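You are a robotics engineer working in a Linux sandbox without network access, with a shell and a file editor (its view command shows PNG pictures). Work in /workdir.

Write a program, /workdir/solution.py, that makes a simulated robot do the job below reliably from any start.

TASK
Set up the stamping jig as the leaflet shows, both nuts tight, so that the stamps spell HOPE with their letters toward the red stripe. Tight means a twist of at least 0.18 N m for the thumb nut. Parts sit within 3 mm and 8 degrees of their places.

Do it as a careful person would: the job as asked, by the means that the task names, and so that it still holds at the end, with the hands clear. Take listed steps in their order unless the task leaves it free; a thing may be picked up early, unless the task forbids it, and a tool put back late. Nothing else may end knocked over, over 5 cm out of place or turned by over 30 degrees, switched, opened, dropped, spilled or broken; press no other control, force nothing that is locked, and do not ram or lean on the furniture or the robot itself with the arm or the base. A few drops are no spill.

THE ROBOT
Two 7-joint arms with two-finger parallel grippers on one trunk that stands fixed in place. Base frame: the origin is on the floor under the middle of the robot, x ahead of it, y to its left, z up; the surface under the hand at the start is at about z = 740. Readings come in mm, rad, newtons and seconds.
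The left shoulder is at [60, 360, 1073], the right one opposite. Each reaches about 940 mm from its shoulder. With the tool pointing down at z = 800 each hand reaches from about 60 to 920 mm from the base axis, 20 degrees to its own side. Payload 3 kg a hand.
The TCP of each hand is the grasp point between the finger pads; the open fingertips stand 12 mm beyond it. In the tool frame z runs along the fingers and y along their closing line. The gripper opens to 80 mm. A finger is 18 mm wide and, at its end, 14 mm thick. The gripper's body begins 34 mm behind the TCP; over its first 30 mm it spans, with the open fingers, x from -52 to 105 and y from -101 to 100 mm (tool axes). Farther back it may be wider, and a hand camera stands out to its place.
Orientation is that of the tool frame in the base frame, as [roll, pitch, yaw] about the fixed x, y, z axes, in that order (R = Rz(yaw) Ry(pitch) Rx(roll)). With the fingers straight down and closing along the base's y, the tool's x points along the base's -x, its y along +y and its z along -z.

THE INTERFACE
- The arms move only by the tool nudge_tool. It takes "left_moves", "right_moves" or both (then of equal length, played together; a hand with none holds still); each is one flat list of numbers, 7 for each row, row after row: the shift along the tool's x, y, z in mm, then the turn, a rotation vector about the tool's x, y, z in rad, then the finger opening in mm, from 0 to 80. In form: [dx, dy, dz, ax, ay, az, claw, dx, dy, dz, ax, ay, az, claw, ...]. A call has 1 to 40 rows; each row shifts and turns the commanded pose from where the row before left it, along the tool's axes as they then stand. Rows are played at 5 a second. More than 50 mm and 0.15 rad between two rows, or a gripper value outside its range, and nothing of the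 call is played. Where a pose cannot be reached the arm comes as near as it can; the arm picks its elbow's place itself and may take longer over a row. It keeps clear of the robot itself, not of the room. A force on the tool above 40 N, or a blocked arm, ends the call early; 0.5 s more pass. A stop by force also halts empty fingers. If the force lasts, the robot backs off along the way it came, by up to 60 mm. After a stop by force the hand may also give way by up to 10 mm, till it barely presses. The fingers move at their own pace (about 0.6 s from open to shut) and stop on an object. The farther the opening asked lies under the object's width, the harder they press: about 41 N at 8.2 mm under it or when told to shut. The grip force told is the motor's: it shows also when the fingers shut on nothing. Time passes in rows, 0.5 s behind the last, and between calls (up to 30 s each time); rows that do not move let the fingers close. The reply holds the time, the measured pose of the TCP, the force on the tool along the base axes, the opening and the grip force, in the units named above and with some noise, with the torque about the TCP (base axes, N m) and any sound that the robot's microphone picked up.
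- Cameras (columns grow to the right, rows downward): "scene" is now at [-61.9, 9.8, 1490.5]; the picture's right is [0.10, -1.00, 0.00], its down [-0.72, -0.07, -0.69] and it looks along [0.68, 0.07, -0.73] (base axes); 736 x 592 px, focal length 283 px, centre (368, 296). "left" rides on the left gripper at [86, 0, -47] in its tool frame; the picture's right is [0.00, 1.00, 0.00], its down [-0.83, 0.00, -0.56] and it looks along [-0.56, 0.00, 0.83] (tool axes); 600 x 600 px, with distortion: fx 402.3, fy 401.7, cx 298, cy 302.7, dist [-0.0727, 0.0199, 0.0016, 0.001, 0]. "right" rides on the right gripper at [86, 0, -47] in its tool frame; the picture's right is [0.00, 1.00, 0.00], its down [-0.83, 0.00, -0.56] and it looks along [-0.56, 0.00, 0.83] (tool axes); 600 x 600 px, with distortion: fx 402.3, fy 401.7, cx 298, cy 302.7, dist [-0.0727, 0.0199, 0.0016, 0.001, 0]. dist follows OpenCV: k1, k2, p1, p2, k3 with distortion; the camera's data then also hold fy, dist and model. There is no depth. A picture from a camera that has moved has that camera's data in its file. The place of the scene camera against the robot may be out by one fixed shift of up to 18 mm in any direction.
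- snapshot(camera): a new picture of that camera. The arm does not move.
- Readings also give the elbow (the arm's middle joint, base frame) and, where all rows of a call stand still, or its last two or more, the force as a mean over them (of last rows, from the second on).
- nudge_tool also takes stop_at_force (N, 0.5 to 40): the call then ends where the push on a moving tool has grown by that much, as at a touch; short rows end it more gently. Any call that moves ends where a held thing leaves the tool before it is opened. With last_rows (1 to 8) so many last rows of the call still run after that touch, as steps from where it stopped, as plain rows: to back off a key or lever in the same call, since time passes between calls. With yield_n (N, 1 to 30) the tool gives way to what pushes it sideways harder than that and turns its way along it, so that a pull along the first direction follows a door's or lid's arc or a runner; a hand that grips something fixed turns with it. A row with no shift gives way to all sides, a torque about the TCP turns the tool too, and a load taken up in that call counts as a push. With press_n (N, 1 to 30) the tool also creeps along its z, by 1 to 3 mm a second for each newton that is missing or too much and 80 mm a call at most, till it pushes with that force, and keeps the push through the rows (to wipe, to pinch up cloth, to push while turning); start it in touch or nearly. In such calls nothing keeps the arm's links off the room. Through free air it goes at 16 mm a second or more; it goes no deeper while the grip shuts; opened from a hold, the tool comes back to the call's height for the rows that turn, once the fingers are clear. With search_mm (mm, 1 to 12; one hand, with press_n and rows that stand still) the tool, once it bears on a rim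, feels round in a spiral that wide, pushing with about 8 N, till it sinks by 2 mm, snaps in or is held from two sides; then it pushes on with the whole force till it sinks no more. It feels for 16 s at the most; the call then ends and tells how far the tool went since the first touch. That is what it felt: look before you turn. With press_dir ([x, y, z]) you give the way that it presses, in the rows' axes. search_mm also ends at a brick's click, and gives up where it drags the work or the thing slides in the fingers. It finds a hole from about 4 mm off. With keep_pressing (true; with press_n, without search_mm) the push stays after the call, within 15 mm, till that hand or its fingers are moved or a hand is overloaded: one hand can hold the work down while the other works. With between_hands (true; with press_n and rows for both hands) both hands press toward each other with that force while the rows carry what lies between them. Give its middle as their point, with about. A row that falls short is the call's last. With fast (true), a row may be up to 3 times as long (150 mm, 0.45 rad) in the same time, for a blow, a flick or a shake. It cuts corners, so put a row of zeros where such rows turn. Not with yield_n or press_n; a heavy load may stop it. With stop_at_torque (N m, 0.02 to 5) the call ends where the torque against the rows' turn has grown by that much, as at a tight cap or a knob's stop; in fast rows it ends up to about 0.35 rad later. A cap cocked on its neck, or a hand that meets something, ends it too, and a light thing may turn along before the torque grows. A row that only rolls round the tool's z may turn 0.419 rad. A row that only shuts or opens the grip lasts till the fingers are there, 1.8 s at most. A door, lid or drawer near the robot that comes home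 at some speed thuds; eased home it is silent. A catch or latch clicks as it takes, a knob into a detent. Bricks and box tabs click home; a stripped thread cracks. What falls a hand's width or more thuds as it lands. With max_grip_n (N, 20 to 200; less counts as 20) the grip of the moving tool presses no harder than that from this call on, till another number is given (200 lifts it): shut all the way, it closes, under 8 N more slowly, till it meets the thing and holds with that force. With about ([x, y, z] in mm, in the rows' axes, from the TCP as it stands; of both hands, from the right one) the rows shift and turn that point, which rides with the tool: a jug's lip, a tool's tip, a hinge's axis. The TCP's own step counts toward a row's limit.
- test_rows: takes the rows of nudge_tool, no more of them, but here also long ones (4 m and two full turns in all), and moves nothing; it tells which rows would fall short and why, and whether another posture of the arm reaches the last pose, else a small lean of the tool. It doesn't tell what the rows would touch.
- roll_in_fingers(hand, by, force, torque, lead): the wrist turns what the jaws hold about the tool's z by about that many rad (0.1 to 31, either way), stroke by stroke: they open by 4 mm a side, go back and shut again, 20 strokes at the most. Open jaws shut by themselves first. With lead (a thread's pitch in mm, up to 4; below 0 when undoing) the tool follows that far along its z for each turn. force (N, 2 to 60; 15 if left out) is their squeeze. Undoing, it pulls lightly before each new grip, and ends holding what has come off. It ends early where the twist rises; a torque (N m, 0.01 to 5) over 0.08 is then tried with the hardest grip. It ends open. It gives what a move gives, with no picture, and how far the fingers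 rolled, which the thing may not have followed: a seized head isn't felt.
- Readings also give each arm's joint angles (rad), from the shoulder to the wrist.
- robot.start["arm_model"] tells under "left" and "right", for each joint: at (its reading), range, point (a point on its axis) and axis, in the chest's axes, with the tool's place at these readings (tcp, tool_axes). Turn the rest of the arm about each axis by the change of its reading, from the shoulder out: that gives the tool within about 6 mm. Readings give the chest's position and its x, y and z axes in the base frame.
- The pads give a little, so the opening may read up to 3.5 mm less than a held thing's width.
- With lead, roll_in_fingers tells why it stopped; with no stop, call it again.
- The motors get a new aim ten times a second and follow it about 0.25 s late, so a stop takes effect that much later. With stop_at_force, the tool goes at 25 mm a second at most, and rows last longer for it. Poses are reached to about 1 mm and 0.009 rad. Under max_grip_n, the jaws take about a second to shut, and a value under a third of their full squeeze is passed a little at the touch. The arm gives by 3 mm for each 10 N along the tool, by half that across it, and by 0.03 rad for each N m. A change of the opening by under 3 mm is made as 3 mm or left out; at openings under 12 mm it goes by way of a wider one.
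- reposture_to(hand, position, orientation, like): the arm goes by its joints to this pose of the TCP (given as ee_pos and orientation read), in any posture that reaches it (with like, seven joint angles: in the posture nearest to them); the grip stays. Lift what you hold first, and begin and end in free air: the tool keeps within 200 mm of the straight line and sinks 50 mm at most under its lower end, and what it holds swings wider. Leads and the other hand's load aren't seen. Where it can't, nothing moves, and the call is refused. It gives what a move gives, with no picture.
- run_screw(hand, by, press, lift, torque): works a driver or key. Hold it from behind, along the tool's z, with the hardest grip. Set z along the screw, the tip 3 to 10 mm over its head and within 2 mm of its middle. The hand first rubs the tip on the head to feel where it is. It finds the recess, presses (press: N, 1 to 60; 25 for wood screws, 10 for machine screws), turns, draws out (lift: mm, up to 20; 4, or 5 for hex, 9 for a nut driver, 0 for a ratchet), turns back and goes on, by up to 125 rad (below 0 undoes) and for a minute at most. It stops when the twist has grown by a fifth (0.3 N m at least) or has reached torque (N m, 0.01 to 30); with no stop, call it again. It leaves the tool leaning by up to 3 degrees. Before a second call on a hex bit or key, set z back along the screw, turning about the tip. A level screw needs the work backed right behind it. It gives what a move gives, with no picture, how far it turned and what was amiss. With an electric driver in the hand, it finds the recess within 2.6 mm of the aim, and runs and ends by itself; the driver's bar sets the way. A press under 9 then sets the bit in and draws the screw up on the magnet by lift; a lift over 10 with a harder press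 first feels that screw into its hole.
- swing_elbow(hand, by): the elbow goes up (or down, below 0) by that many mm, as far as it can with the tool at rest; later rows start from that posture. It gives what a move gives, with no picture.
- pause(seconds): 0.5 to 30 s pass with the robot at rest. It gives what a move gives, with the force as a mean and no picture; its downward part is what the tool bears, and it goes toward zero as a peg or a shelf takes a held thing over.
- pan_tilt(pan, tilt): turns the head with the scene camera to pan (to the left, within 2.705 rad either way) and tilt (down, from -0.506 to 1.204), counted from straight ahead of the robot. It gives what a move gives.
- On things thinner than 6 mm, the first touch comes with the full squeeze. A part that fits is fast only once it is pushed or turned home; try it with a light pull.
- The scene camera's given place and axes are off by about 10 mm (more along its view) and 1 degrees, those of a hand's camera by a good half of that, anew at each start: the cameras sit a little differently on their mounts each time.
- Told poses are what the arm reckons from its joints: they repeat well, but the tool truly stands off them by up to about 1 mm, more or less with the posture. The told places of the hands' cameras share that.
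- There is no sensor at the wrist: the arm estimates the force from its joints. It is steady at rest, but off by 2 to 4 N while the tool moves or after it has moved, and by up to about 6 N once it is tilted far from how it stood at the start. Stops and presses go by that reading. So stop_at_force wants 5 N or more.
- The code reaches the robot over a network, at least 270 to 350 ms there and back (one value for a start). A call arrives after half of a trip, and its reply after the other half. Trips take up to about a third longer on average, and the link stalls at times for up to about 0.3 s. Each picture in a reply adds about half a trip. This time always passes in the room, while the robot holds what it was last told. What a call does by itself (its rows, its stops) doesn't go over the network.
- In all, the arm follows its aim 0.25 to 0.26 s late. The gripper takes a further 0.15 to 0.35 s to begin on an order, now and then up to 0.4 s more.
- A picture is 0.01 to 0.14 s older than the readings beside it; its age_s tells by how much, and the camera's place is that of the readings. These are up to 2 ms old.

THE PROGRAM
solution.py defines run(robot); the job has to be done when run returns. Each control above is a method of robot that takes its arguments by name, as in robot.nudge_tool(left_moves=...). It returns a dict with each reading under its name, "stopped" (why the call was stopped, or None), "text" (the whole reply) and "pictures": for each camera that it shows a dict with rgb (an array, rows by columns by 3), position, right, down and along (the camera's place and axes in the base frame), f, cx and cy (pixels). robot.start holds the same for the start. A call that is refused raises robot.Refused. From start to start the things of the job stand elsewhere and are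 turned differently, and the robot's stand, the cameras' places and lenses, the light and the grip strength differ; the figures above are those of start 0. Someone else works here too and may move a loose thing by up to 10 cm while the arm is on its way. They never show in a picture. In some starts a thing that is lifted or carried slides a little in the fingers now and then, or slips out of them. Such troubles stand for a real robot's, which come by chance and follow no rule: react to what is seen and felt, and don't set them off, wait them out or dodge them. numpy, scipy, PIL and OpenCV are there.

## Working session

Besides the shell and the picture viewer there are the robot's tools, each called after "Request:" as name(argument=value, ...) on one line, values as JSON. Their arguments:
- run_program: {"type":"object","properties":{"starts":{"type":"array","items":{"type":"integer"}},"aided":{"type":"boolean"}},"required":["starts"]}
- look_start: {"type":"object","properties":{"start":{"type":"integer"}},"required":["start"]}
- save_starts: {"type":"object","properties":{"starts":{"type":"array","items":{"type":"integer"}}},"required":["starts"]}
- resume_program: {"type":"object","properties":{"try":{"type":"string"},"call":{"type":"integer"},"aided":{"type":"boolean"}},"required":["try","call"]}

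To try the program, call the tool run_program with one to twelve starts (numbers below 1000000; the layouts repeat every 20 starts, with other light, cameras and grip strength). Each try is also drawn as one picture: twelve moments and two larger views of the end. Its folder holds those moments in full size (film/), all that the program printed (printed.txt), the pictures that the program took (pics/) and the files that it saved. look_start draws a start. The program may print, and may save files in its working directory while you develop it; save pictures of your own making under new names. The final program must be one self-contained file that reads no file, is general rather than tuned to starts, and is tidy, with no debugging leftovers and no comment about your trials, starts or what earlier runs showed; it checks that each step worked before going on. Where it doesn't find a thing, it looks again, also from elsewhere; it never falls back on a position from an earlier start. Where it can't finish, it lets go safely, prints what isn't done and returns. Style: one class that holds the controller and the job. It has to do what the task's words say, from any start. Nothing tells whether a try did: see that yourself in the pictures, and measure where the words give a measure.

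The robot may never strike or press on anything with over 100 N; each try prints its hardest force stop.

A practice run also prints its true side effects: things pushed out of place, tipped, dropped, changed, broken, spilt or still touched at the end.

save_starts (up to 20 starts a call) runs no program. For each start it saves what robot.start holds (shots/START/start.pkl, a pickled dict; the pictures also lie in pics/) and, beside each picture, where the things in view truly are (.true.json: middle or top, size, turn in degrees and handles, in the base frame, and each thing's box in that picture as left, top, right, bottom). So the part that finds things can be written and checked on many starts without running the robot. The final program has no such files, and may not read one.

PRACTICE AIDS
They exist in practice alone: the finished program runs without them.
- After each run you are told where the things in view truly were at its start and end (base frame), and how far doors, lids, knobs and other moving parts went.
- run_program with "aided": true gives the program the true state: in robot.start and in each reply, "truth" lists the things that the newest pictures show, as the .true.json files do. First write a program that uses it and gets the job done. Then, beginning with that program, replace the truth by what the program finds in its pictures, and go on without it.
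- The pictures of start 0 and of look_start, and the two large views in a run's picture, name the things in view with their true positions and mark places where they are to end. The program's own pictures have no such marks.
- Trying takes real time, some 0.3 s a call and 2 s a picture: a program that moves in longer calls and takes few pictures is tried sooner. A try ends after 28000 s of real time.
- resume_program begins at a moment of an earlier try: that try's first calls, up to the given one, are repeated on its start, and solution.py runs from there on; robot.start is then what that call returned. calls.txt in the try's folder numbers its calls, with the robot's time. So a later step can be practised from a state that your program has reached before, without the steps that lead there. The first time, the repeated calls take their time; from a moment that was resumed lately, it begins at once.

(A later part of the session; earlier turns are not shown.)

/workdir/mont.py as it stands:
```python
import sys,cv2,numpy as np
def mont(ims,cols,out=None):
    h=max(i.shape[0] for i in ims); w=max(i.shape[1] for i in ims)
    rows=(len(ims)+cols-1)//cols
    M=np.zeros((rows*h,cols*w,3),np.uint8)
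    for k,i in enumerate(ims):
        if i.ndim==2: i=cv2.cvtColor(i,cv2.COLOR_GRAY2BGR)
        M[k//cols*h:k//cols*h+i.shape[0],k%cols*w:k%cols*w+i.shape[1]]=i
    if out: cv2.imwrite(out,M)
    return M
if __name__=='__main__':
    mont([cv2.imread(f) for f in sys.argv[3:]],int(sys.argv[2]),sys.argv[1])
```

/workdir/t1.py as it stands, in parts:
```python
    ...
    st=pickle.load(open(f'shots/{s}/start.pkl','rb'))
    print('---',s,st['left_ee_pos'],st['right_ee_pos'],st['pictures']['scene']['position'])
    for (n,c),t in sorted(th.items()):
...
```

Request:
run_program(starts=[1])

```text
start 1: the program ran to its end; ended at 129 s after 90 calls; force stops 0; side effects: none; picture: runs/003_start1/film.png
truly, at the start (base frame, mm): brass name plate middle [562.0, 240.0, 760.0], turned -90.0 degrees; stamp guide middle [632.0, 240.0, 759.0], turned -90.0 degrees; blue letter stamp middle [652.0, -155.0, 785.0], turned -90.0 degrees; yellow letter stamp middle [652.0, -75.0, 785.0], turned -90.0 degrees; green letter stamp middle [652.0, -195.0, 785.0], turned -90.0 degrees; orange letter stamp middle [652.0, -115.0, 785.0], turned -90.0 degrees; thumb nut middle [696.0, -147.0, 756.0], turned 71.0 degrees; thumb nut middle [599.0, -166.0, 756.0], turned 28.0 degrees; stamping jig middle [587.0, 50.0, 777.0], turned -90.0 degrees; stamping jig leaflet middle [862.0, 46.0, 873.0], turned -89.0 degrees; brown job board middle [617.0, 50.0, 755.0], turned -90.0 degrees
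truly, at the end (base frame, mm): brass name plate middle [562.0, 240.0, 760.0], turned -90.0 degrees; stamp guide middle [632.0, 240.0, 759.0], turned -90.0 degrees; blue letter stamp middle [652.0, -155.0, 785.0], turned -90.0 degrees; yellow letter stamp middle [652.0, -75.0, 785.0], turned -90.0 degrees; green letter stamp middle [652.0, -195.0, 785.0], turned -90.0 degrees; orange letter stamp middle [652.0, -115.0, 785.0], turned -90.0 degrees; thumb nut middle [696.0, -147.0, 756.0], turned 71.0 degrees; thumb nut middle [599.0, -166.0, 756.0], turned 28.0 degrees; stamping jig middle [587.0, 50.0, 777.0], turned -90.0 degrees; brown job board middle [617.0, 50.0, 755.0], turned -90.0 degrees; stamping jig leaflet middle [862.0, 46.0, 873.0], turned -89.0 degrees; wax tin middle [562.0, -560.0, 748.0], turned -90.0 degrees; pendant box middle [472.0, -560.0, 749.0], turned -86.0 degrees
truly, parts that move: teal mailer left inner wall turns from 90 (shut) to 0 (open) degrees: -0 at the start, -0 to -0 on the way, -0 at the end; teal mailer left lid wing turns from 90 (shut) to 0 (open) degrees: 0 at the start, 0 to 0 on the way, 0 at the end; teal mailer left back ear turns from 90 (shut) to 0 (open) degrees: 0 at the start, 0 to 0 on the way, 0 at the end
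 61.8 886. ] rot err [ 0.001  0.002 -0.003] F [0.6, -0.3, -2.7] T [-0.07, 0.35, 0.07] w 79.9 0.2 None [] t 81.5
left -> [587.3 240.  858.5] at [587.7 240.1 859.2] rot err [ 0.002 -0.002 -0.002] F [-0.8, 0.7, -1.4] T [-0.1, 0.03, 0.47] w 79.9 0.1 None [] t 84.9
left -> [638.1 240.  839.8] at [637.2 240.1 839.7] rot err [-0.003 -0.004  0.001] F [0.5, 0.3, -1.9] T [-0.13, 0.19, 0.28] w 79.9 0.0 None [] t 87.4
left -> [597.  221.6 857.2] at [597.4 221.8 857. ] rot err [0.003 0.002 0.001] F [-1.0, -2.8, -0.8] T [0.32, 0.08, 0.27] w 79.9 0.0 None [] t 91.4
left -> [536.6 240.  870.2] at [536.3 240.1 871.1] rot err [0.002 0.    0.002] F [0.3, -3.2, -1.2] T [0.31, -0.04, 0.21] w 79.9 0.1 None [] t 95.4
left -> [562. 200. 950.] at [562.6 199.4 949.9] rot err [-0.004 -0.     0.001] F [-0.1, -1.7, -1.4] T [0.1, -0.02, 0.35] w 79.9 0.0 None [] t 97.7
left -> [562. -50. 950.] at [561.3 -49.6 948.6] rot err [0.002 0.    0.002] F [-0.4, -3.0, -1.5] T [0.16, 0.02, 0.13] w 79.9 0.0 None [] t 100.1
left -> [ 613.4 -135.   898.3] at [ 613.6 -134.3  898.1] rot err [0.001 0.    0.002] F [-1.6, -0.8, 0.4] T [0.04, -0.32, 0.1] w 79.9 0.0 None [] t 102.0
left -> [ 679.2 -135.   894.8] at [ 642.5 -134.7  897.1] rot err [ 0.003 -0.313 -0.001] F [-0.4, -2.9, -1.1] T [0.16, 0.15, 0.23] w 79.9 0.0 None [] t 103.8
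left -> [ 643.5 -143.9  900.9] at [ 641.1 -134.5  896.3] rot err [-0.034 -0.049  1.13 ] F [2.3, 0.4, -1.3] T [0.16, 0.37, 0.23] w 79.9 0.1 None [] t 105.6
left -> [ 569.4 -135.   878.6] at [ 568.8 -134.9  879.3] rot err [ 0.001 -0.005  0.   ] F [-2.0, -1.7, -0.4] T [0.17, -0.45, 0.5] w 79.9 0.1 None [] t 108.7
left -> [562. 200. 950.] at [562.1 200.  950.4] rot err [-0.004  0.002  0.002] F [0.1, -1.9, -1.2] T [0.13, 0.27, 0.09] w 79.9 0.0 None [] t 112.4
left -> [562. 200. 950.] at [562.2 199.5 950.6] rot err [0.004 0.004 0.   ] F [-0.1, -0.9, 0.3] T [-0.06, 0.08, 0.06] w 79.9 0.0 None [] t 115.9
right -> [ 562. -150.  900.] at [ 562.5 -150.2  900.2] rot err [-0.005 -0.002 -0.005] F [2.2, -0.7, -1.5] T [0.21, -0.19, 0.38] w 79.9 0.0 None [] t 119.6
left -> [562. 100. 950.] at [561.8  99.7 949.5] rot err [-0.004  0.    -0.   ] F [0.4, -0.7, -2.1] T [0.14, 0.16, 0.11] w 79.9 0.0 None [] t 123.7
left -> [561.8  99.7 949.5] at [561.8  99.7 949.5] rot err [-0.     0.    -0.001] F [0.4, -0.7, -2.1] T [0.15, 0.15, 0.11] w 0.0 22.7 None [] t 126.2
left -> [561.8  99.7 949.5] at [561.8  99.7 949.6] rot err [0. 0. 0.] F [0.3, -0.7, -2.1] T [0.16, 0.15, 0.12] w 25.9 0.1 None [] t 128.4
```

```bash
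cd /workdir; d=$(ls -d runs/* | tail -1); cat $d/printed.txt | cut -c1-420 | head -62; cd $d; python3 - <<'E'
import sys; sys.path.insert(0,'/workdir')
from mont import *
mont([cv2.rotate(cv2.imread(f'cal{i}.png'),cv2.ROTATE_180) for i in range(0,9)],3,'/workdir/v/a.png')
mont([cv2.rotate(cv2.imread(n+'.png'),cv2.ROTATE_180) for n in 'cal10 cal11 cal13 cal14 cal15 hand1 hand2 hand3 hand4'.split()],3,'/workdir/v/b.png')
E
```

```text
right -> [ 560. -350. 1000.] at [ 559.6 -350.2 1000.6] rot err [0.002 0.002 0.001] F [0.5, 0.1, -0.6] T [0.02, -0.02, 0.03] w 79.9 0.1 None [] t 2.0
left -> [587.  50. 900.] at [586.4  49.6 899.7] rot err [-0.    -0.002 -0.   ] F [-0.3, -1.4, -1.7] T [0.07, 0.08, 0.23] w 79.9 0.1 None [] t 4.3
[0, 0, 0, 0, 0, 0] 1 [586.5  50.  900. ] [-0.0004 -0.002  -0.0004] [-0.6, -1.0, -1.8] 5.3
[0, 0, 0, 0, 0, 0] 1 [586.5  50.  900. ] [-0.0004 -0.002  -0.0004] [-0.6, -1.1, -1.9] 6.5
[0, 0, 0, 0, 0, 0] 1 [586.5  50.  900. ] [-0.0004 -0.002  -0.0004] [-0.6, -1.1, -1.9] 7.6
[0.3, 0, 0, 0, 0, 0] 1 [586.5  50.  900. ] [-0.0004 -0.002  -0.0004] [-0.6, -1.1, -1.9] 8.6
[0.3, 0, 0, 0, 0, 0] 1 [586.5  50.  900. ] [-0.0004 -0.002  -0.0004] [-0.6, -1.1, -1.8] 9.7
[0.3, 0, 0, 0, 0, 0] 1 [586.5  50.  900. ] [-0.0004 -0.002  -0.0004] [-0.7, -1.1, -1.9] 10.8
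[0.3, 0, 0, 0, 0, 0] 1 [585.5  49.8 900.2] [-0.0004 -0.002  -0.0004] [-2.2, -2.9, -1.2] 11.9
[0.3, 0, 0, 0, 0, 0] 1 [585.5  49.9 900.1] [-0.0004 -0.002  -0.0004] [-2.2, -2.9, -1.2] 12.9
[-0.3, 0, 0, 0, 0, 0] 1 [585.5  49.9 900.2] [-0.0004 -0.002  -0.0004] [-2.2, -2.9, -1.2] 14.0
[-0.3, 0, 0, 0, 0, 0] 1 [585.5  49.9 900.2] [-0.0004 -0.002  -0.0004] [-2.2, -2.8, -1.2] 15.1
[-0.3, 0, 0, 0, 0, 0] 1 [586.7  49.8 900. ] [-0.0004 -0.002  -0.0004] [0.1, -2.6, -1.5] 16.3
[-0.3, 0, 0, 0, 0, 0] 1 [586.7  49.8 900.1] [-0.0004 -0.002  -0.0004] [0.1, -2.6, -1.5] 17.3
[-0.3, 0, 0, 0, 0, 0] 1 [586.7  49.8 900.1] [-0.0004 -0.002  -0.0004] [0.0, -2.6, -1.5] 18.4
[0, 0.5, 0, 0, 0, 0] 1 [586.4  51.  900.2] [-0.0004 -0.002  -0.0004] [-1.4, -2.5, -1.5] 19.5
[0, 0.5, 0, 0, 0, 0] 1 [586.4  51.  900.2] [-0.0004 -0.002  -0.0004] [-1.4, -2.5, -1.5] 20.6
[0, 0.5, 0, 0, 0, 0] 1 [586.8  51.4 900.2] [-0.0004 -0.002  -0.0004] [-0.6, -2.6, -0.8] 21.7
[0, 0.5, 0, 0, 0, 0] 1 [586.9  52.4 900.2] [-0.0004 -0.002  -0.0004] [-2.3, -1.4, -1.9] 22.9
[0, -0.5, 0, 0, 0, 0] 1 [586.9  51.2 900.2] [-0.0004 -0.002  -0.0004] [-0.9, -2.3, -1.0] 24.0
[0, -0.5, 0, 0, 0, 0] 1 [586.9  51.2 900.2] [-0.0004 -0.002  -0.0004] [-1.0, -2.4, -1.0] 25.0
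[0, -0.5, 0, 0, 0, 0] 1 [586.9  50.4 900. ] [-0.0004 -0.002  -0.0004] [0.2, -1.6, -2.3] 26.1
[0, -0.5, 0, 0, 0, 0] 1 [587.   50.5 900. ] [-0.0004 -0.002  -0.0004] [0.3, -1.6, -2.3] 27.1
[0, 0, 0, 0, 0, 0.003] 1 [586.9  50.4 900. ] [-0.0004 -0.002  -0.0004] [0.2, -1.6, -2.3] 28.5
[0, 0, 0, 0, 0, 0.003] 1 [587.   50.4 900. ] [-0.0006 -0.002  -0.0086] [0.3, -0.7, -2.1] 29.5
[0, 0, 0, 0, 0, 0.003] 1 [587.   50.4 900. ] [-0.0006 -0.002  -0.0086] [0.3, -0.7, -2.1] 30.5
[0, 0, 0, 0, 0, 0.003] 1 [587.   50.4 900. ] [-0.0006 -0.002  -0.0086] [0.4, -0.7, -2.1] 31.6
[0, 0, 0, 0, 0, -0.003] 1 [587.   50.4 900. ] [-0.0006 -0.002  -0.0086] [0.4, -0.7, -2.1] 32.6
[0, 0, 0, 0, 0, -0.003] 1 [587.   50.4 900. ] [-0.0006 -0.002  -0.0086] [0.3, -0.7, -2.1] 33.7
[0, 0, 0, 0, 0, -0.003] 1 [587.   50.5 900. ] [-0.0006 -0.002  -0.0086] [0.3, -0.7, -2.1] 34.7
[0, 0, 0, 0, 0, -0.003] 1 [587.   50.5 900. ] [ 0.0006 -0.002   0.0004] [-0.7, -0.9, -0.2] 35.9
[0, 0, 5, 0, 0, 0] 1 [587.1  50.4 895.3] [ 0.0006 -0.002   0.0004] [0.6, -3.6, -1.4] 36.9
[0, 0, 5, 0, 0, 0] 1 [587.4  50.5 890.5] [ 0.0006 -0.002   0.0004] [0.3, -1.0, -0.6] 37.9
[0, 0, 5, 0, 0, 0] 1 [587.1  50.3 885.4] [ 0.0006 -0.002   0.0004] [-0.8, -0.9, -0.5] 39.1
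[0, 0, 5, 0, 0, 0] 1 [587.   50.5 880.1] [0.0006 0.     0.0004] [1.1, -1.9, 0.3] 40.2
[0, 0, -5, 0, 0, 0] 1 [587.1  50.4 885.7] [ 0.0006 -0.002   0.0004] [-0.9, -1.3, -1.9] 41.3
[0, 0, -5, 0, 0, 0] 1 [587.   50.6 890.4] [ 0.0006 -0.002   0.0004] [-1.1, -1.5, -0.5] 42.4
[0, 0, -5, 0, 0, 0] 1 [587.   50.6 895.2] [ 0.0006 -0.002   0.0004] [1.7, -2.4, -0.9] 43.5
[0, 0, -5, 0, 0, 0] 1 [587.1  50.5 900.6] [ 0.0006 -0.002   0.0004] [0.1, -2.9, -1.7] 44.5
[0, 0, 2, 0, 0, 0] 10 [587.   50.5 880.6] [ 0.0006 -0.002   0.0004] [-1.5, -2.0, -0.5] 47.4
[0, 0, -2, 0, 0, 0] 10 [586.7  50.8 900.1] [ 0.0006 -0.002   0.0004] [-1.6, -1.4, -0.2] 50.2
[0, 0, 2, 0, 0, 0] 10 [587.1  50.7 880.6] [ 0.0006 -0.002   0.0004] [0.3, -0.5, -2.5] 53.2
[0, 0, -2, 0, 0, 0] 10 [587.2  50.4 900.5] [ 0.0006 -0.002   0.0004] [-0.3, -2.2, -2.4] 56.1
left hand would fall short: row 1 (row 1: the arm is stretched; short by 165.0 mm and 0.0 rad; no clear posture reaches the last pose from here)
{'stopped': None, 'text': 'left hand would fall short: row 1 (row 1: the arm is stretched; short by 165.0 mm and 0.0 rad; no clear posture reaches the last pose from here)', 'left hand would fall short': 'row 1 (row 1: the arm is stretched; short by 165.0 mm and 0.0 rad; no clear posture reaches the last pose from here)', 'pictures': {}}
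every row is in reach
{'stopped': None, 'text': 'every row is in reach', 'every row is in reach': '', 'pictures': {}}
left hand would fall short: row 1 (row 1: joint 7 at its end (1 is at the shoulder); short by 0.0 mm and 0.227 rad; another posture of the arm reaches the last pose)
{'stopped': None, 'text': 'left hand would fall short: row 1 (row 1: joint 7 at its end (1 is at the shoulder); short by 0.0 mm and 0.227 rad; another posture of the arm reaches the last pose)', 'left hand would fall short': 'row 1 (row 1: joint 7 at its end (1 is at the shoulder); short by 0.0 mm and 0.227 rad; another posture of the arm reaches the last pose)', 'pictures': {}}
left -> [553.4  50.  893.3] at [552.9  49.7 893.4] rot err [ 0.001 -0.002  0.   ] F [-0.9, -2.2, -0.1] T [0.22, 0.06, 0.25] w 79.9 0.0 None [] t 58.6
left -> [620.6  50.  859.8] at [620.5  50.4 859.5] rot err [ 0.001  0.001 -0.004] F [0.8, -1.6, -1.3] T [0.04, 0.15, 0.12] w 79.9 0.0 None [] t 61.0
left -> [580.9  50.9 887. ] at [581.   50.6 887.4] rot err [-0.008  0.006  0.001] F [1.1, 0.1, -2.0] T [-0.08, 0.07, 0.25] w 79.9 0.0 None [] t 64.0
left -> [580.9  49.1 887. ] at [581.3  49.7 886.9] rot err [ 0.005 -0.005  0.003] F [0.3, 0.4, -0.7] T [-0.08, 0.2, 0.25] w 79.9 0.2 None [] t 68.1
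left -> [580.  71. 885.] at [579.9  70.6 885.4] rot err [-0.004  0.004  0.001] F [-0.8, -3.4, -0.9] T [0.33, -0.05, 0.31] w 79.9 0.0 None [] t 71.0
left -> [580.    9.4 859.8] at [579.7   9.5 859.1] rot err [ 0.001  0.    -0.002] F [-1.0, -3.1, -1.4] T [0.42, -0.14, 0.24] w 79.9 0.2 None [] t 73.5
left -> [504.   50.  892.6] at [503.6  49.4 893.4] rot err [-0.002  0.002  0.003] F [0.6, -2.4, -0.7] T [0.26, 0.07, 0.39] w 79.9 0.1 None [] t 77.8
left -> [584.5  61.6 886.3] at [584.9  61.8 886. ] rot err [ 0.001  0.002 -0.003] F [0.6, -0.3, -2.7] T [-0.07, 0.35, 0.07] w 79.9 0.2 None [] t 81.5
left -> [587.3 240.  858.5] at [587.7 240.1 859.2] rot err [ 0.002 -0.002 -0.002] F [-0.8, 0.7, -1.4] T [-0.1, 0.03, 0.47] w 79.9 0.1 None [] t 84.9
left -> [638.1 240.  839.8] at [637.2 240.1 839.7] rot err [-0.003 -0.004  0.001] F [0.5, 0.3, -1.9] T [-0.13, 0.19, 0.28] w 79.9 0.0 None [] t 87.4
left -> [597.  221.6 857.2] at [597.4 221.8 857. ] rot err [0.003 0.002 0.001] F [-1.0, -2.8, -0.8] T [0.32, 0.08, 0.27] w 79.9 0.0 None [] t 91.4
left -> [536.6 240.  870.2] at [536.3 240.1 871.1] rot err [0.002 0.    0.002] F [0.3, -3.2, -1.2] T [0.31, -0.04, 0.21] w 79.9 0.1 None [] t 95.4
left -> [562. 200. 950.] at [562.6 199.4 949.9] rot err [-0.004 -0.     0.001] F [-0.1, -1.7, -1.4] T [0.1, -0.02, 0.35] w 79.9 0.0 None [] t 97.7
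```

View /workdir/v/a.png

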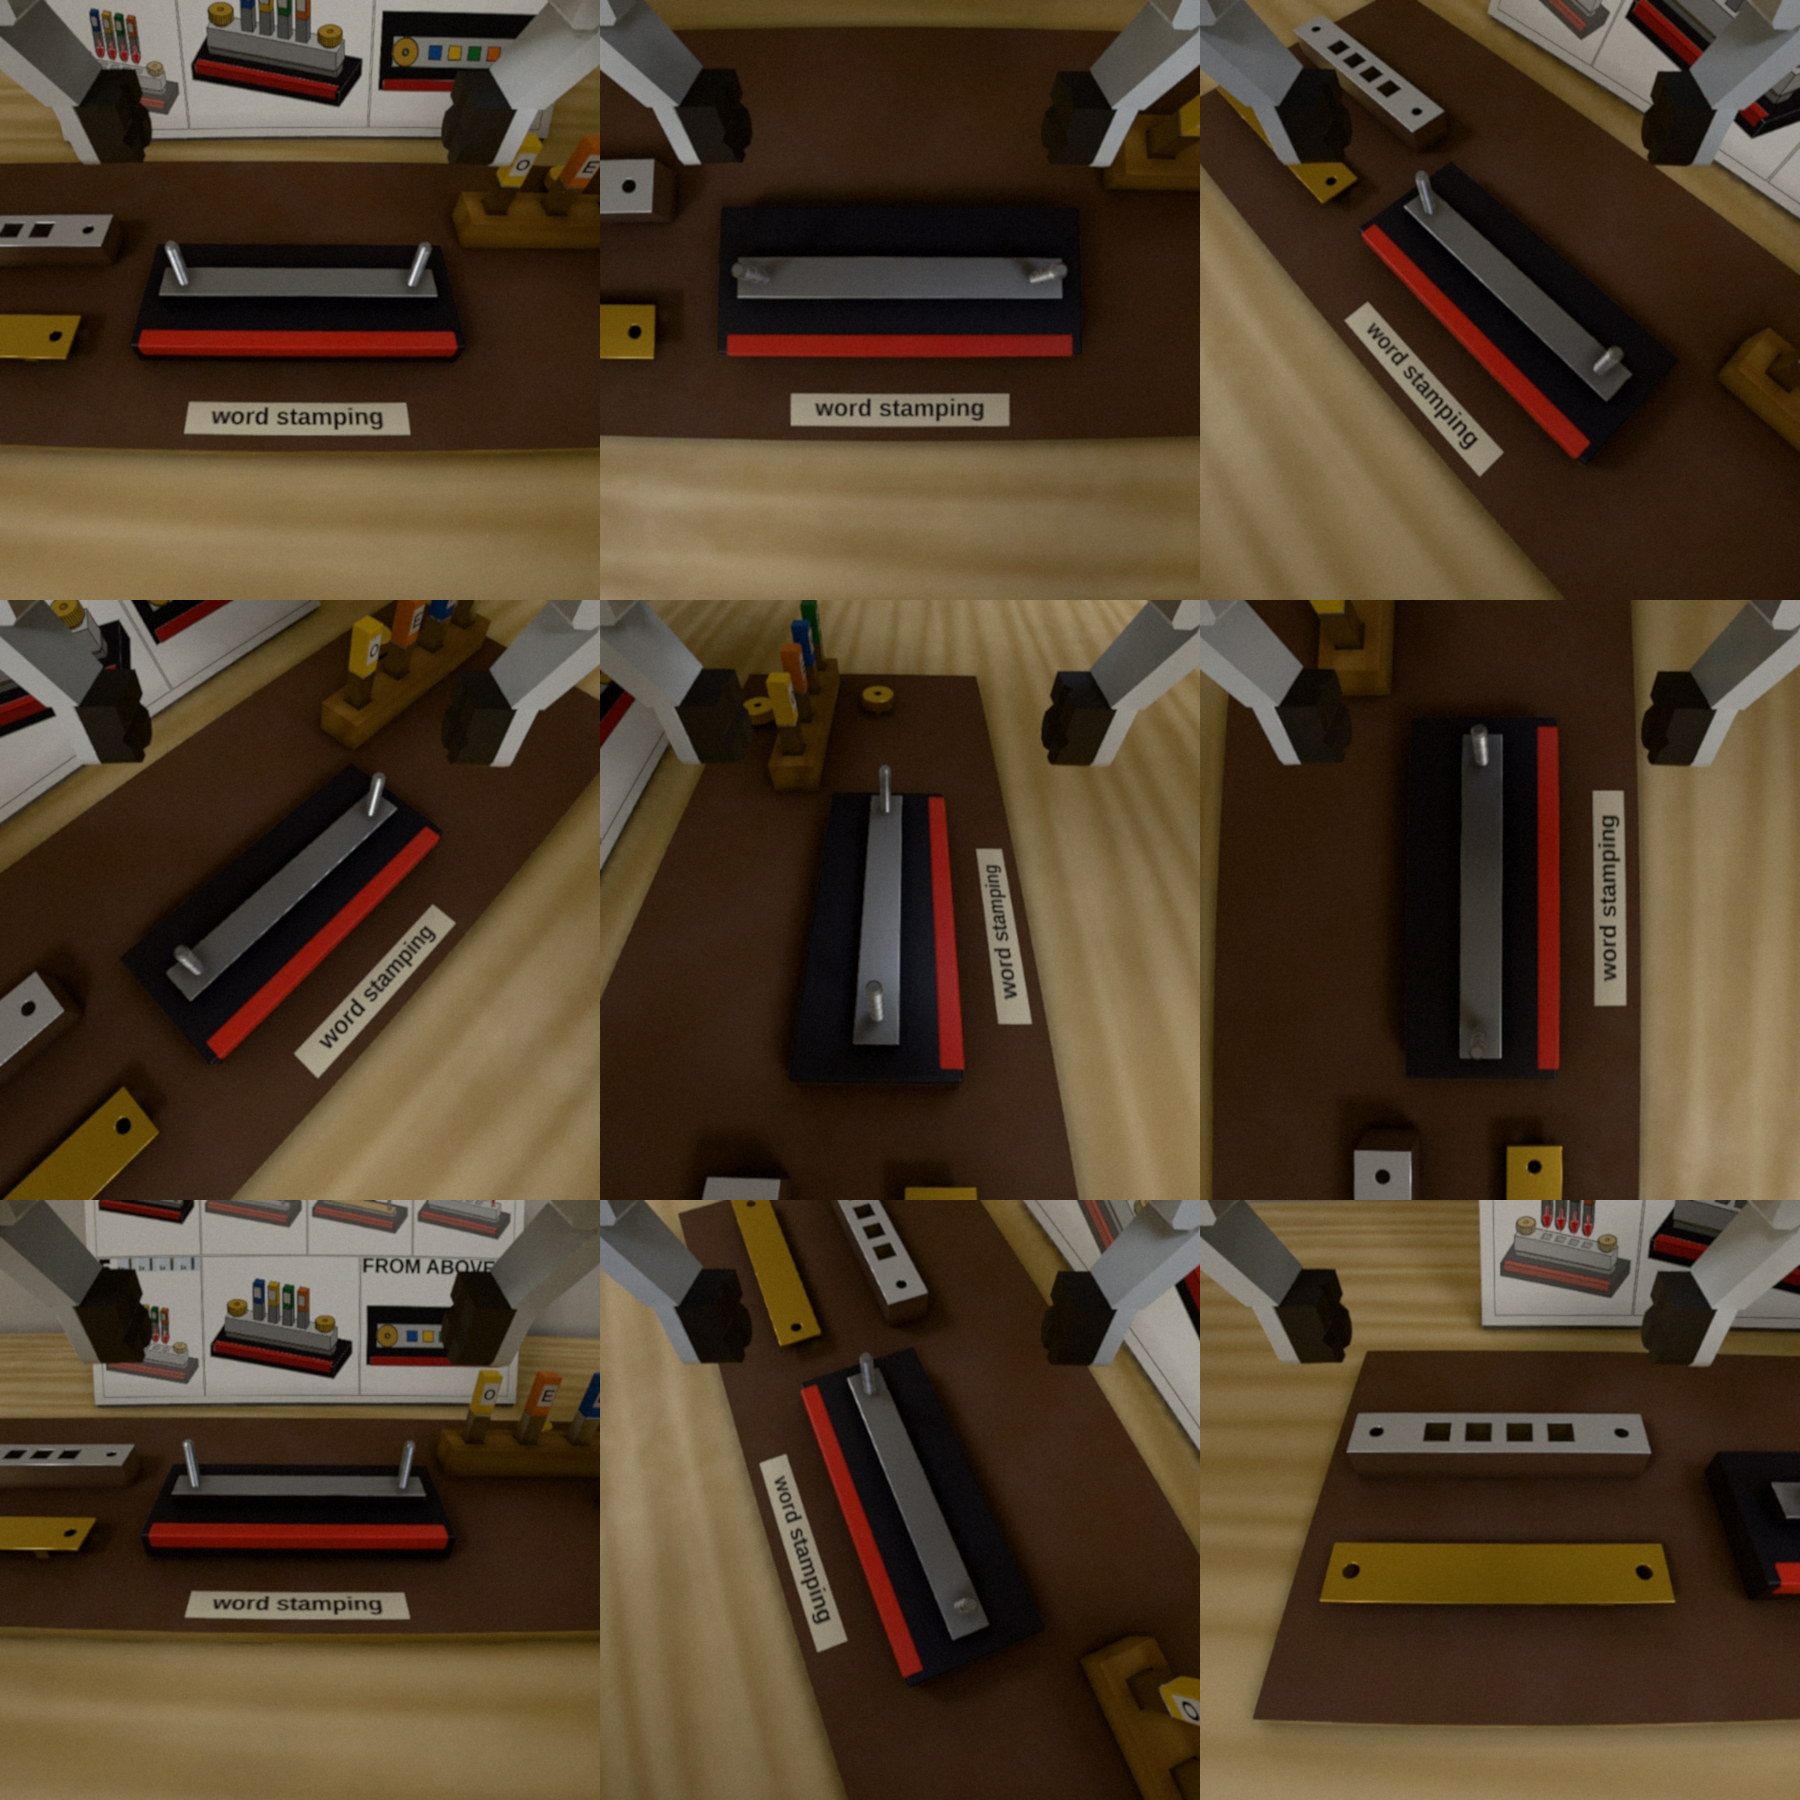

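View /workdir/v/b.png

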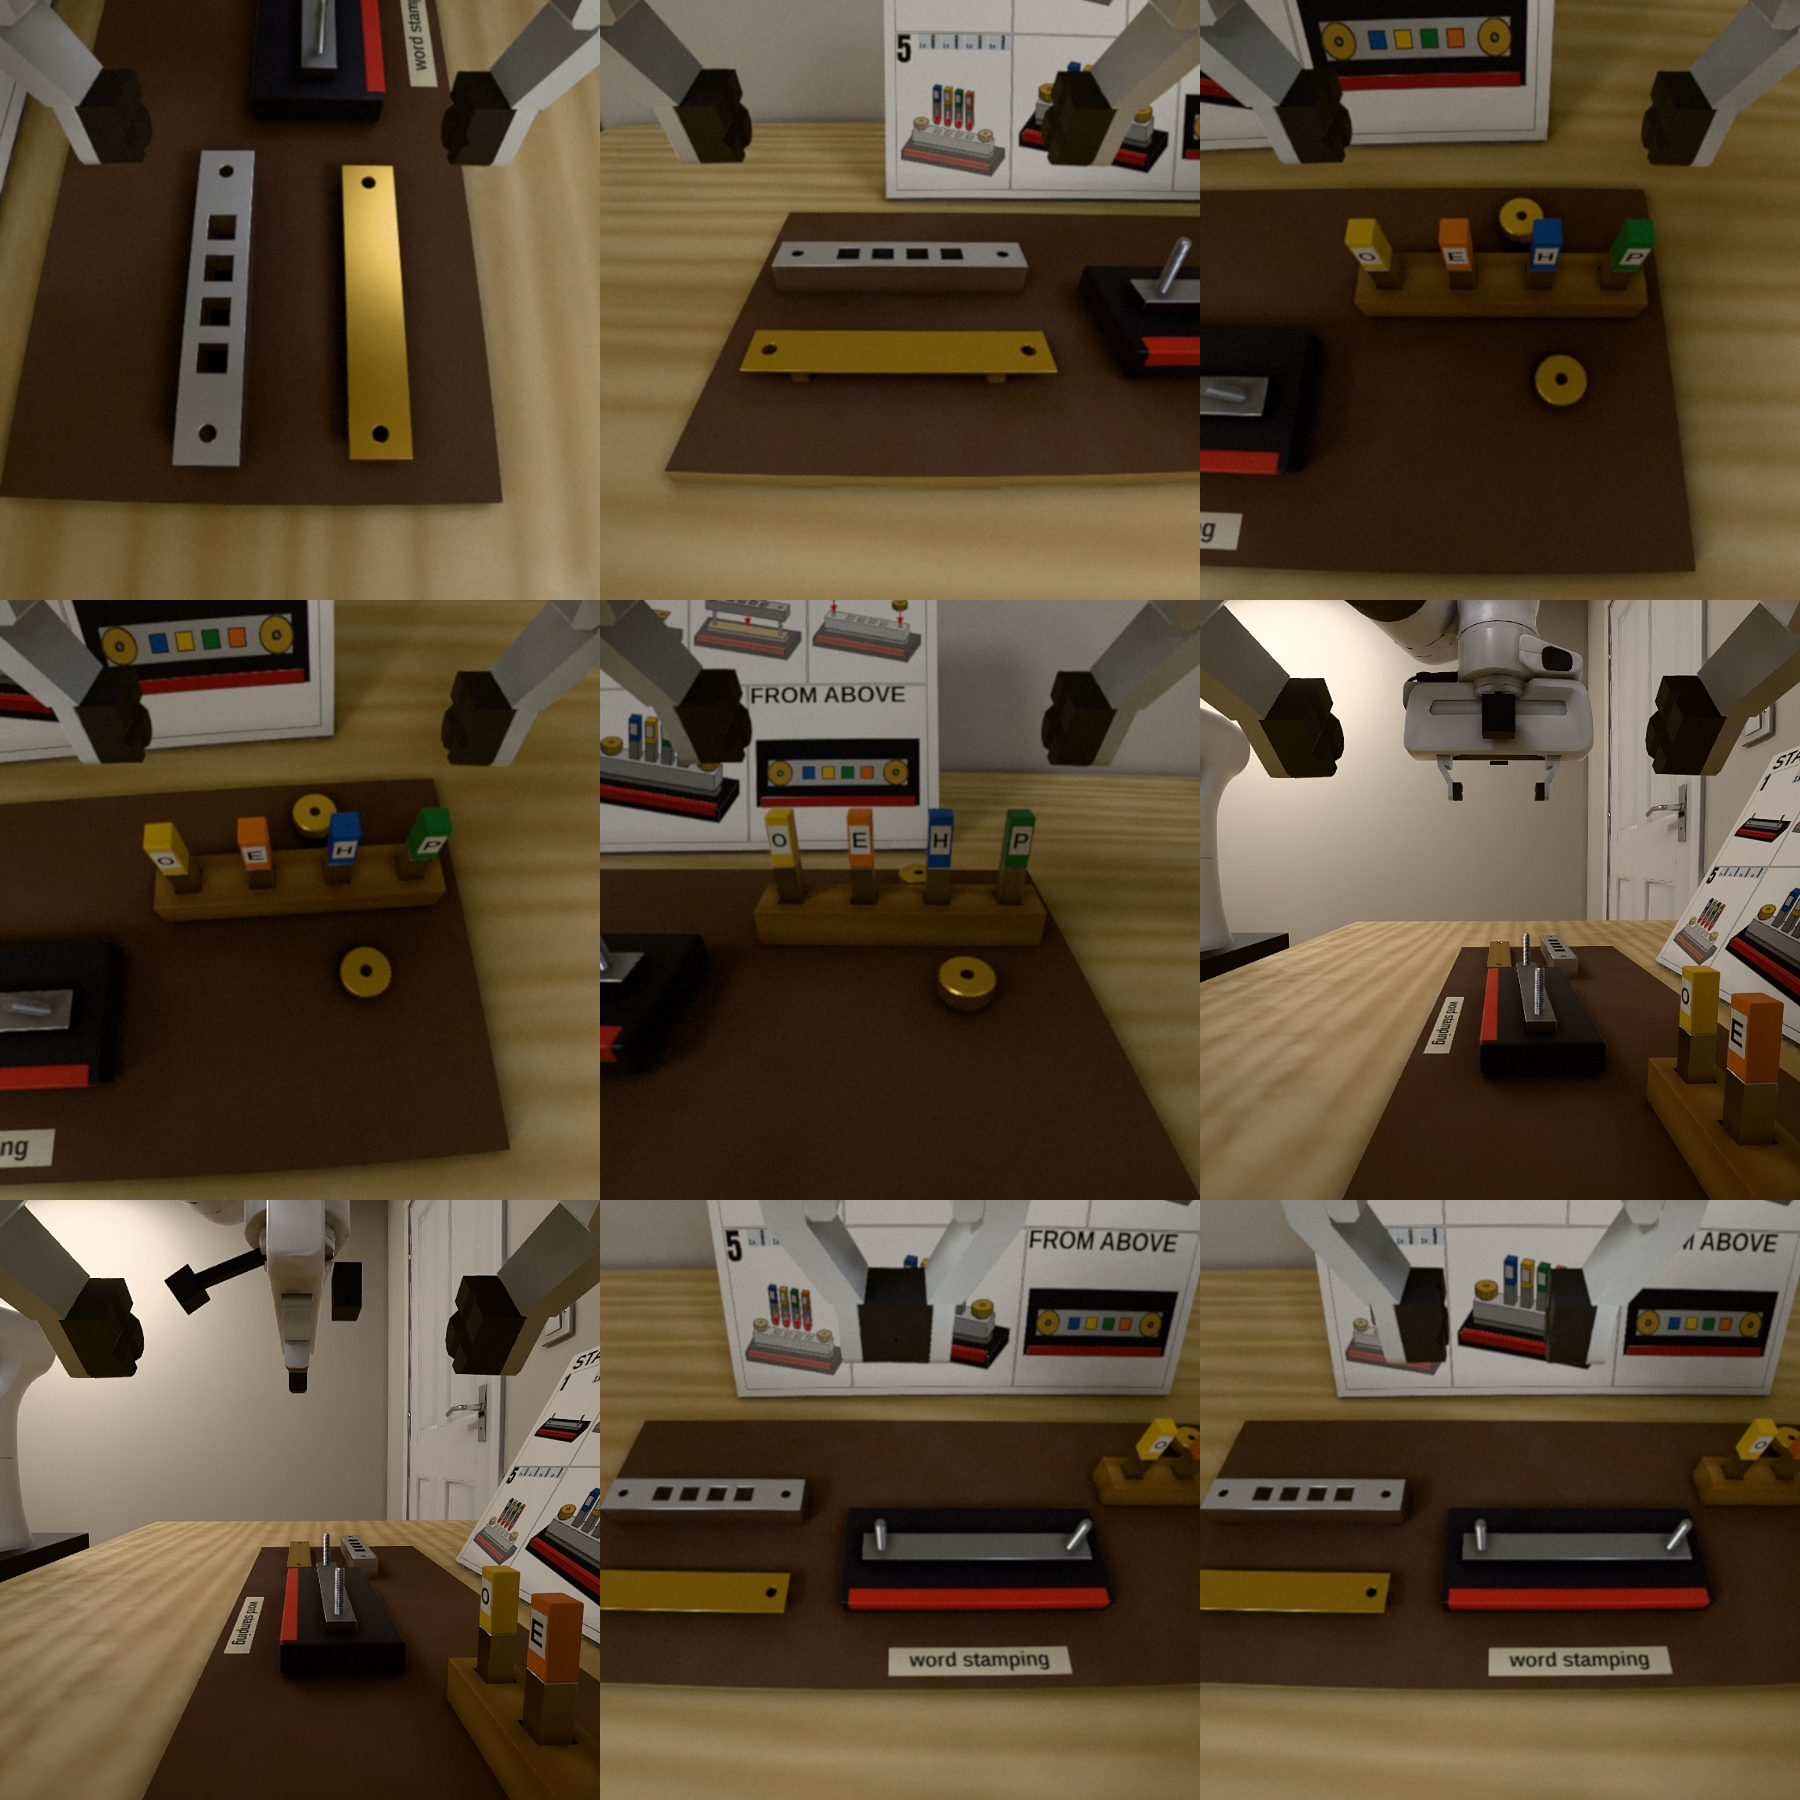

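```bash
cd /workdir; cat > geo.py <<'E'
import numpy as np, cv2, pickle, glob, json
from scipy.spatial.transform import Rotation as Rot
from scipy.optimize import least_squares
from scipy.ndimage import map_coordinates, gaussian_filter1d
from mont import mont
class V:
    def __init__(s,pic):
        s.pic=pic; s.rgb=pic['rgb']; s.img=cv2.GaussianBlur(s.rgb.astype(np.float32),(0,0),0.7)
        R=np.array([pic['right'],pic['down'],pic['along']],float).T
        u,_,vt=np.linalg.svd(R); s.R0=u@vt; s.p0=np.array(pic['position'],float)
        s.k=pic.get('dist',[0]*5); s.f=np.array([pic['f'],pic.get('fy',pic['f'])]); s.c=np.array([pic['cx'],pic['cy']])
    def pose(s,c): return s.p0+s.R0@c[:3], s.R0@Rot.from_rotvec(c[3:6]).as_matrix()
    def proj(s,P,c):
        p,R=s.pose(c); q=(P-p)@R; z=np.maximum(q[...,2],1); x=q[...,0]/z; y=q[...,1]/z
        k1,k2,p1,p2,k3=s.k; r2=np.minimum(x*x+y*y,3); g=1+r2*(k1+r2*(k2+r2*k3))
        return np.stack([x*g+2*p1*x*y+p2*(r2+2*x*x),y*g+p1*(r2+2*y*y)+2*p2*x*y],-1)*s.f+s.c
    def ray(s,uv,c):
        K=np.array([[s.f[0],0,s.c[0]],[0,s.f[1],s.c[1]],[0,0,1]])
        q=cv2.undistortPoints(np.array(uv,float).reshape(-1,1,2),K,np.array(s.k,float)).reshape(-1,2)
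        p,R=s.pose(c); return p,np.c_[q,np.ones(len(q))]@R.T
    def rect(s,c,x0,x1,y0,y1,z,sc):
        X,Y=np.meshgrid(np.arange(x1,x0,-1/sc),np.arange(y1,y0,-1/sc),indexing='ij')
        uv=s.proj(np.stack([X,Y,X*0+z],-1),c).astype(np.float32)
        return cv2.remap(s.rgb,uv[...,0],uv[...,1],cv2.INTER_CUBIC)
def load(f): return V(pickle.load(open(f,'rb'))['pic'])
def grid(im,x1,y1,sc,step=10):
    im=np.ascontiguousarray(im[:,:,::-1]); im=(255*(im/255.)**0.7).astype(np.uint8)
    for x in range(int(x1),int(x1-im.shape[0]/sc),-1):
        if x%step==0: r=int(round((x1-x)*sc)); cv2.line(im,(0,r),(12,r),(0,255,0),1); cv2.putText(im,str(x),(14,r+4),0,0.35,(0,255,0))
    for y in range(int(y1),int(y1-im.shape[1]/sc),-1):
        if y%step==0: r=int(round((y1-y)*sc)); cv2.line(im,(r,0),(r,12),(0,255,0),1); cv2.putText(im,str(y),(r-8,24),0,0.35,(0,255,0))
    return im
E
cat > t2.py <<'E'
from geo import *
vs=[load(f'runs/003_start1/cal{i}.pkl') for i in range(16)]
# corners read off the (180 deg rotated) montage: label corners (TL,TR,BR,BL), anvil (TL,TR,BR,BL)
obs={0:{'l':[(189,402),(407,403),(410,435),(184,434)],'a':[(166,268),(431,268),(437,297),(160,296)]},
1:{'l':[(191,394),(409,395),(410,426),(191,426)],'a':[(139,257),(461,258),(463,299),(138,298)]},
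2:{'l':[(165,302),(303,452),(280,476),(145,321)],'a':[(218,194),(433,373),(411,401),(203,209)]},
4:{'l':[(399,424),(376,249),(402,249),(432,424)],'a':[(254,444),(274,196),(302,196),(299,445)]},
5:{'l':[(395,405),(393,191),(424,191),(427,405)],'a':[(260,458),(263,134),(302,134),(302,459)]},
6:{'l':[(192,392),(404,393),(410,420),(185,419)],'a':[(178,275),(418,276),(426,297),(171,296)]}}
def res(x):
    out=[]
    for i,o in obs.items():
        for k,a in (('l',6),('a',18)):
            P=x[a:a+12].reshape(4,3); out.append((vs[i].proj(P,x[:6])-(599-np.array(o[k]))).ravel())
    return np.concatenate(out)
x=np.r_[np.zeros(6),np.tile([530,50,749],4),np.tile([587,50,770],4)]
r=least_squares(res,x,loss='soft_l1'); print(r.x[:6],r.x[6:].reshape(-1,3).round(1),np.std(r.fun))
c=r.x[:6]; np.save('c1.npy',c)
mont([grid(vs[1].rect(c,500,630,-45,145,765,5),630,145,5),grid(vs[5].rect(c,500,630,-45,145,765,5),630,145,5),grid(vs[9].rect(c,535,655,145,335,760.5,5),655,335,5),grid(vs[9].rect(c,535,655,145,335,769,5),655,335,5)],2,'v/a.png')
E
python3 t2.py
```

```text
[-1.50078483 -3.9492697  -8.02894765  5.59034939 -0.28642496  2.81399729] [[530.8 104.5 749.2]
 [531.1  -5.2 749.8]
 [515.1  -5.4 749.5]
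 [514.7 104.4 748.7]
 [595.5 121.7 776.7]
 [595.7 -21.6 778.1]
 [578.2 -22.4 776.4]
 [577.6 121.8 775.7]] 1.4621379279231743
```

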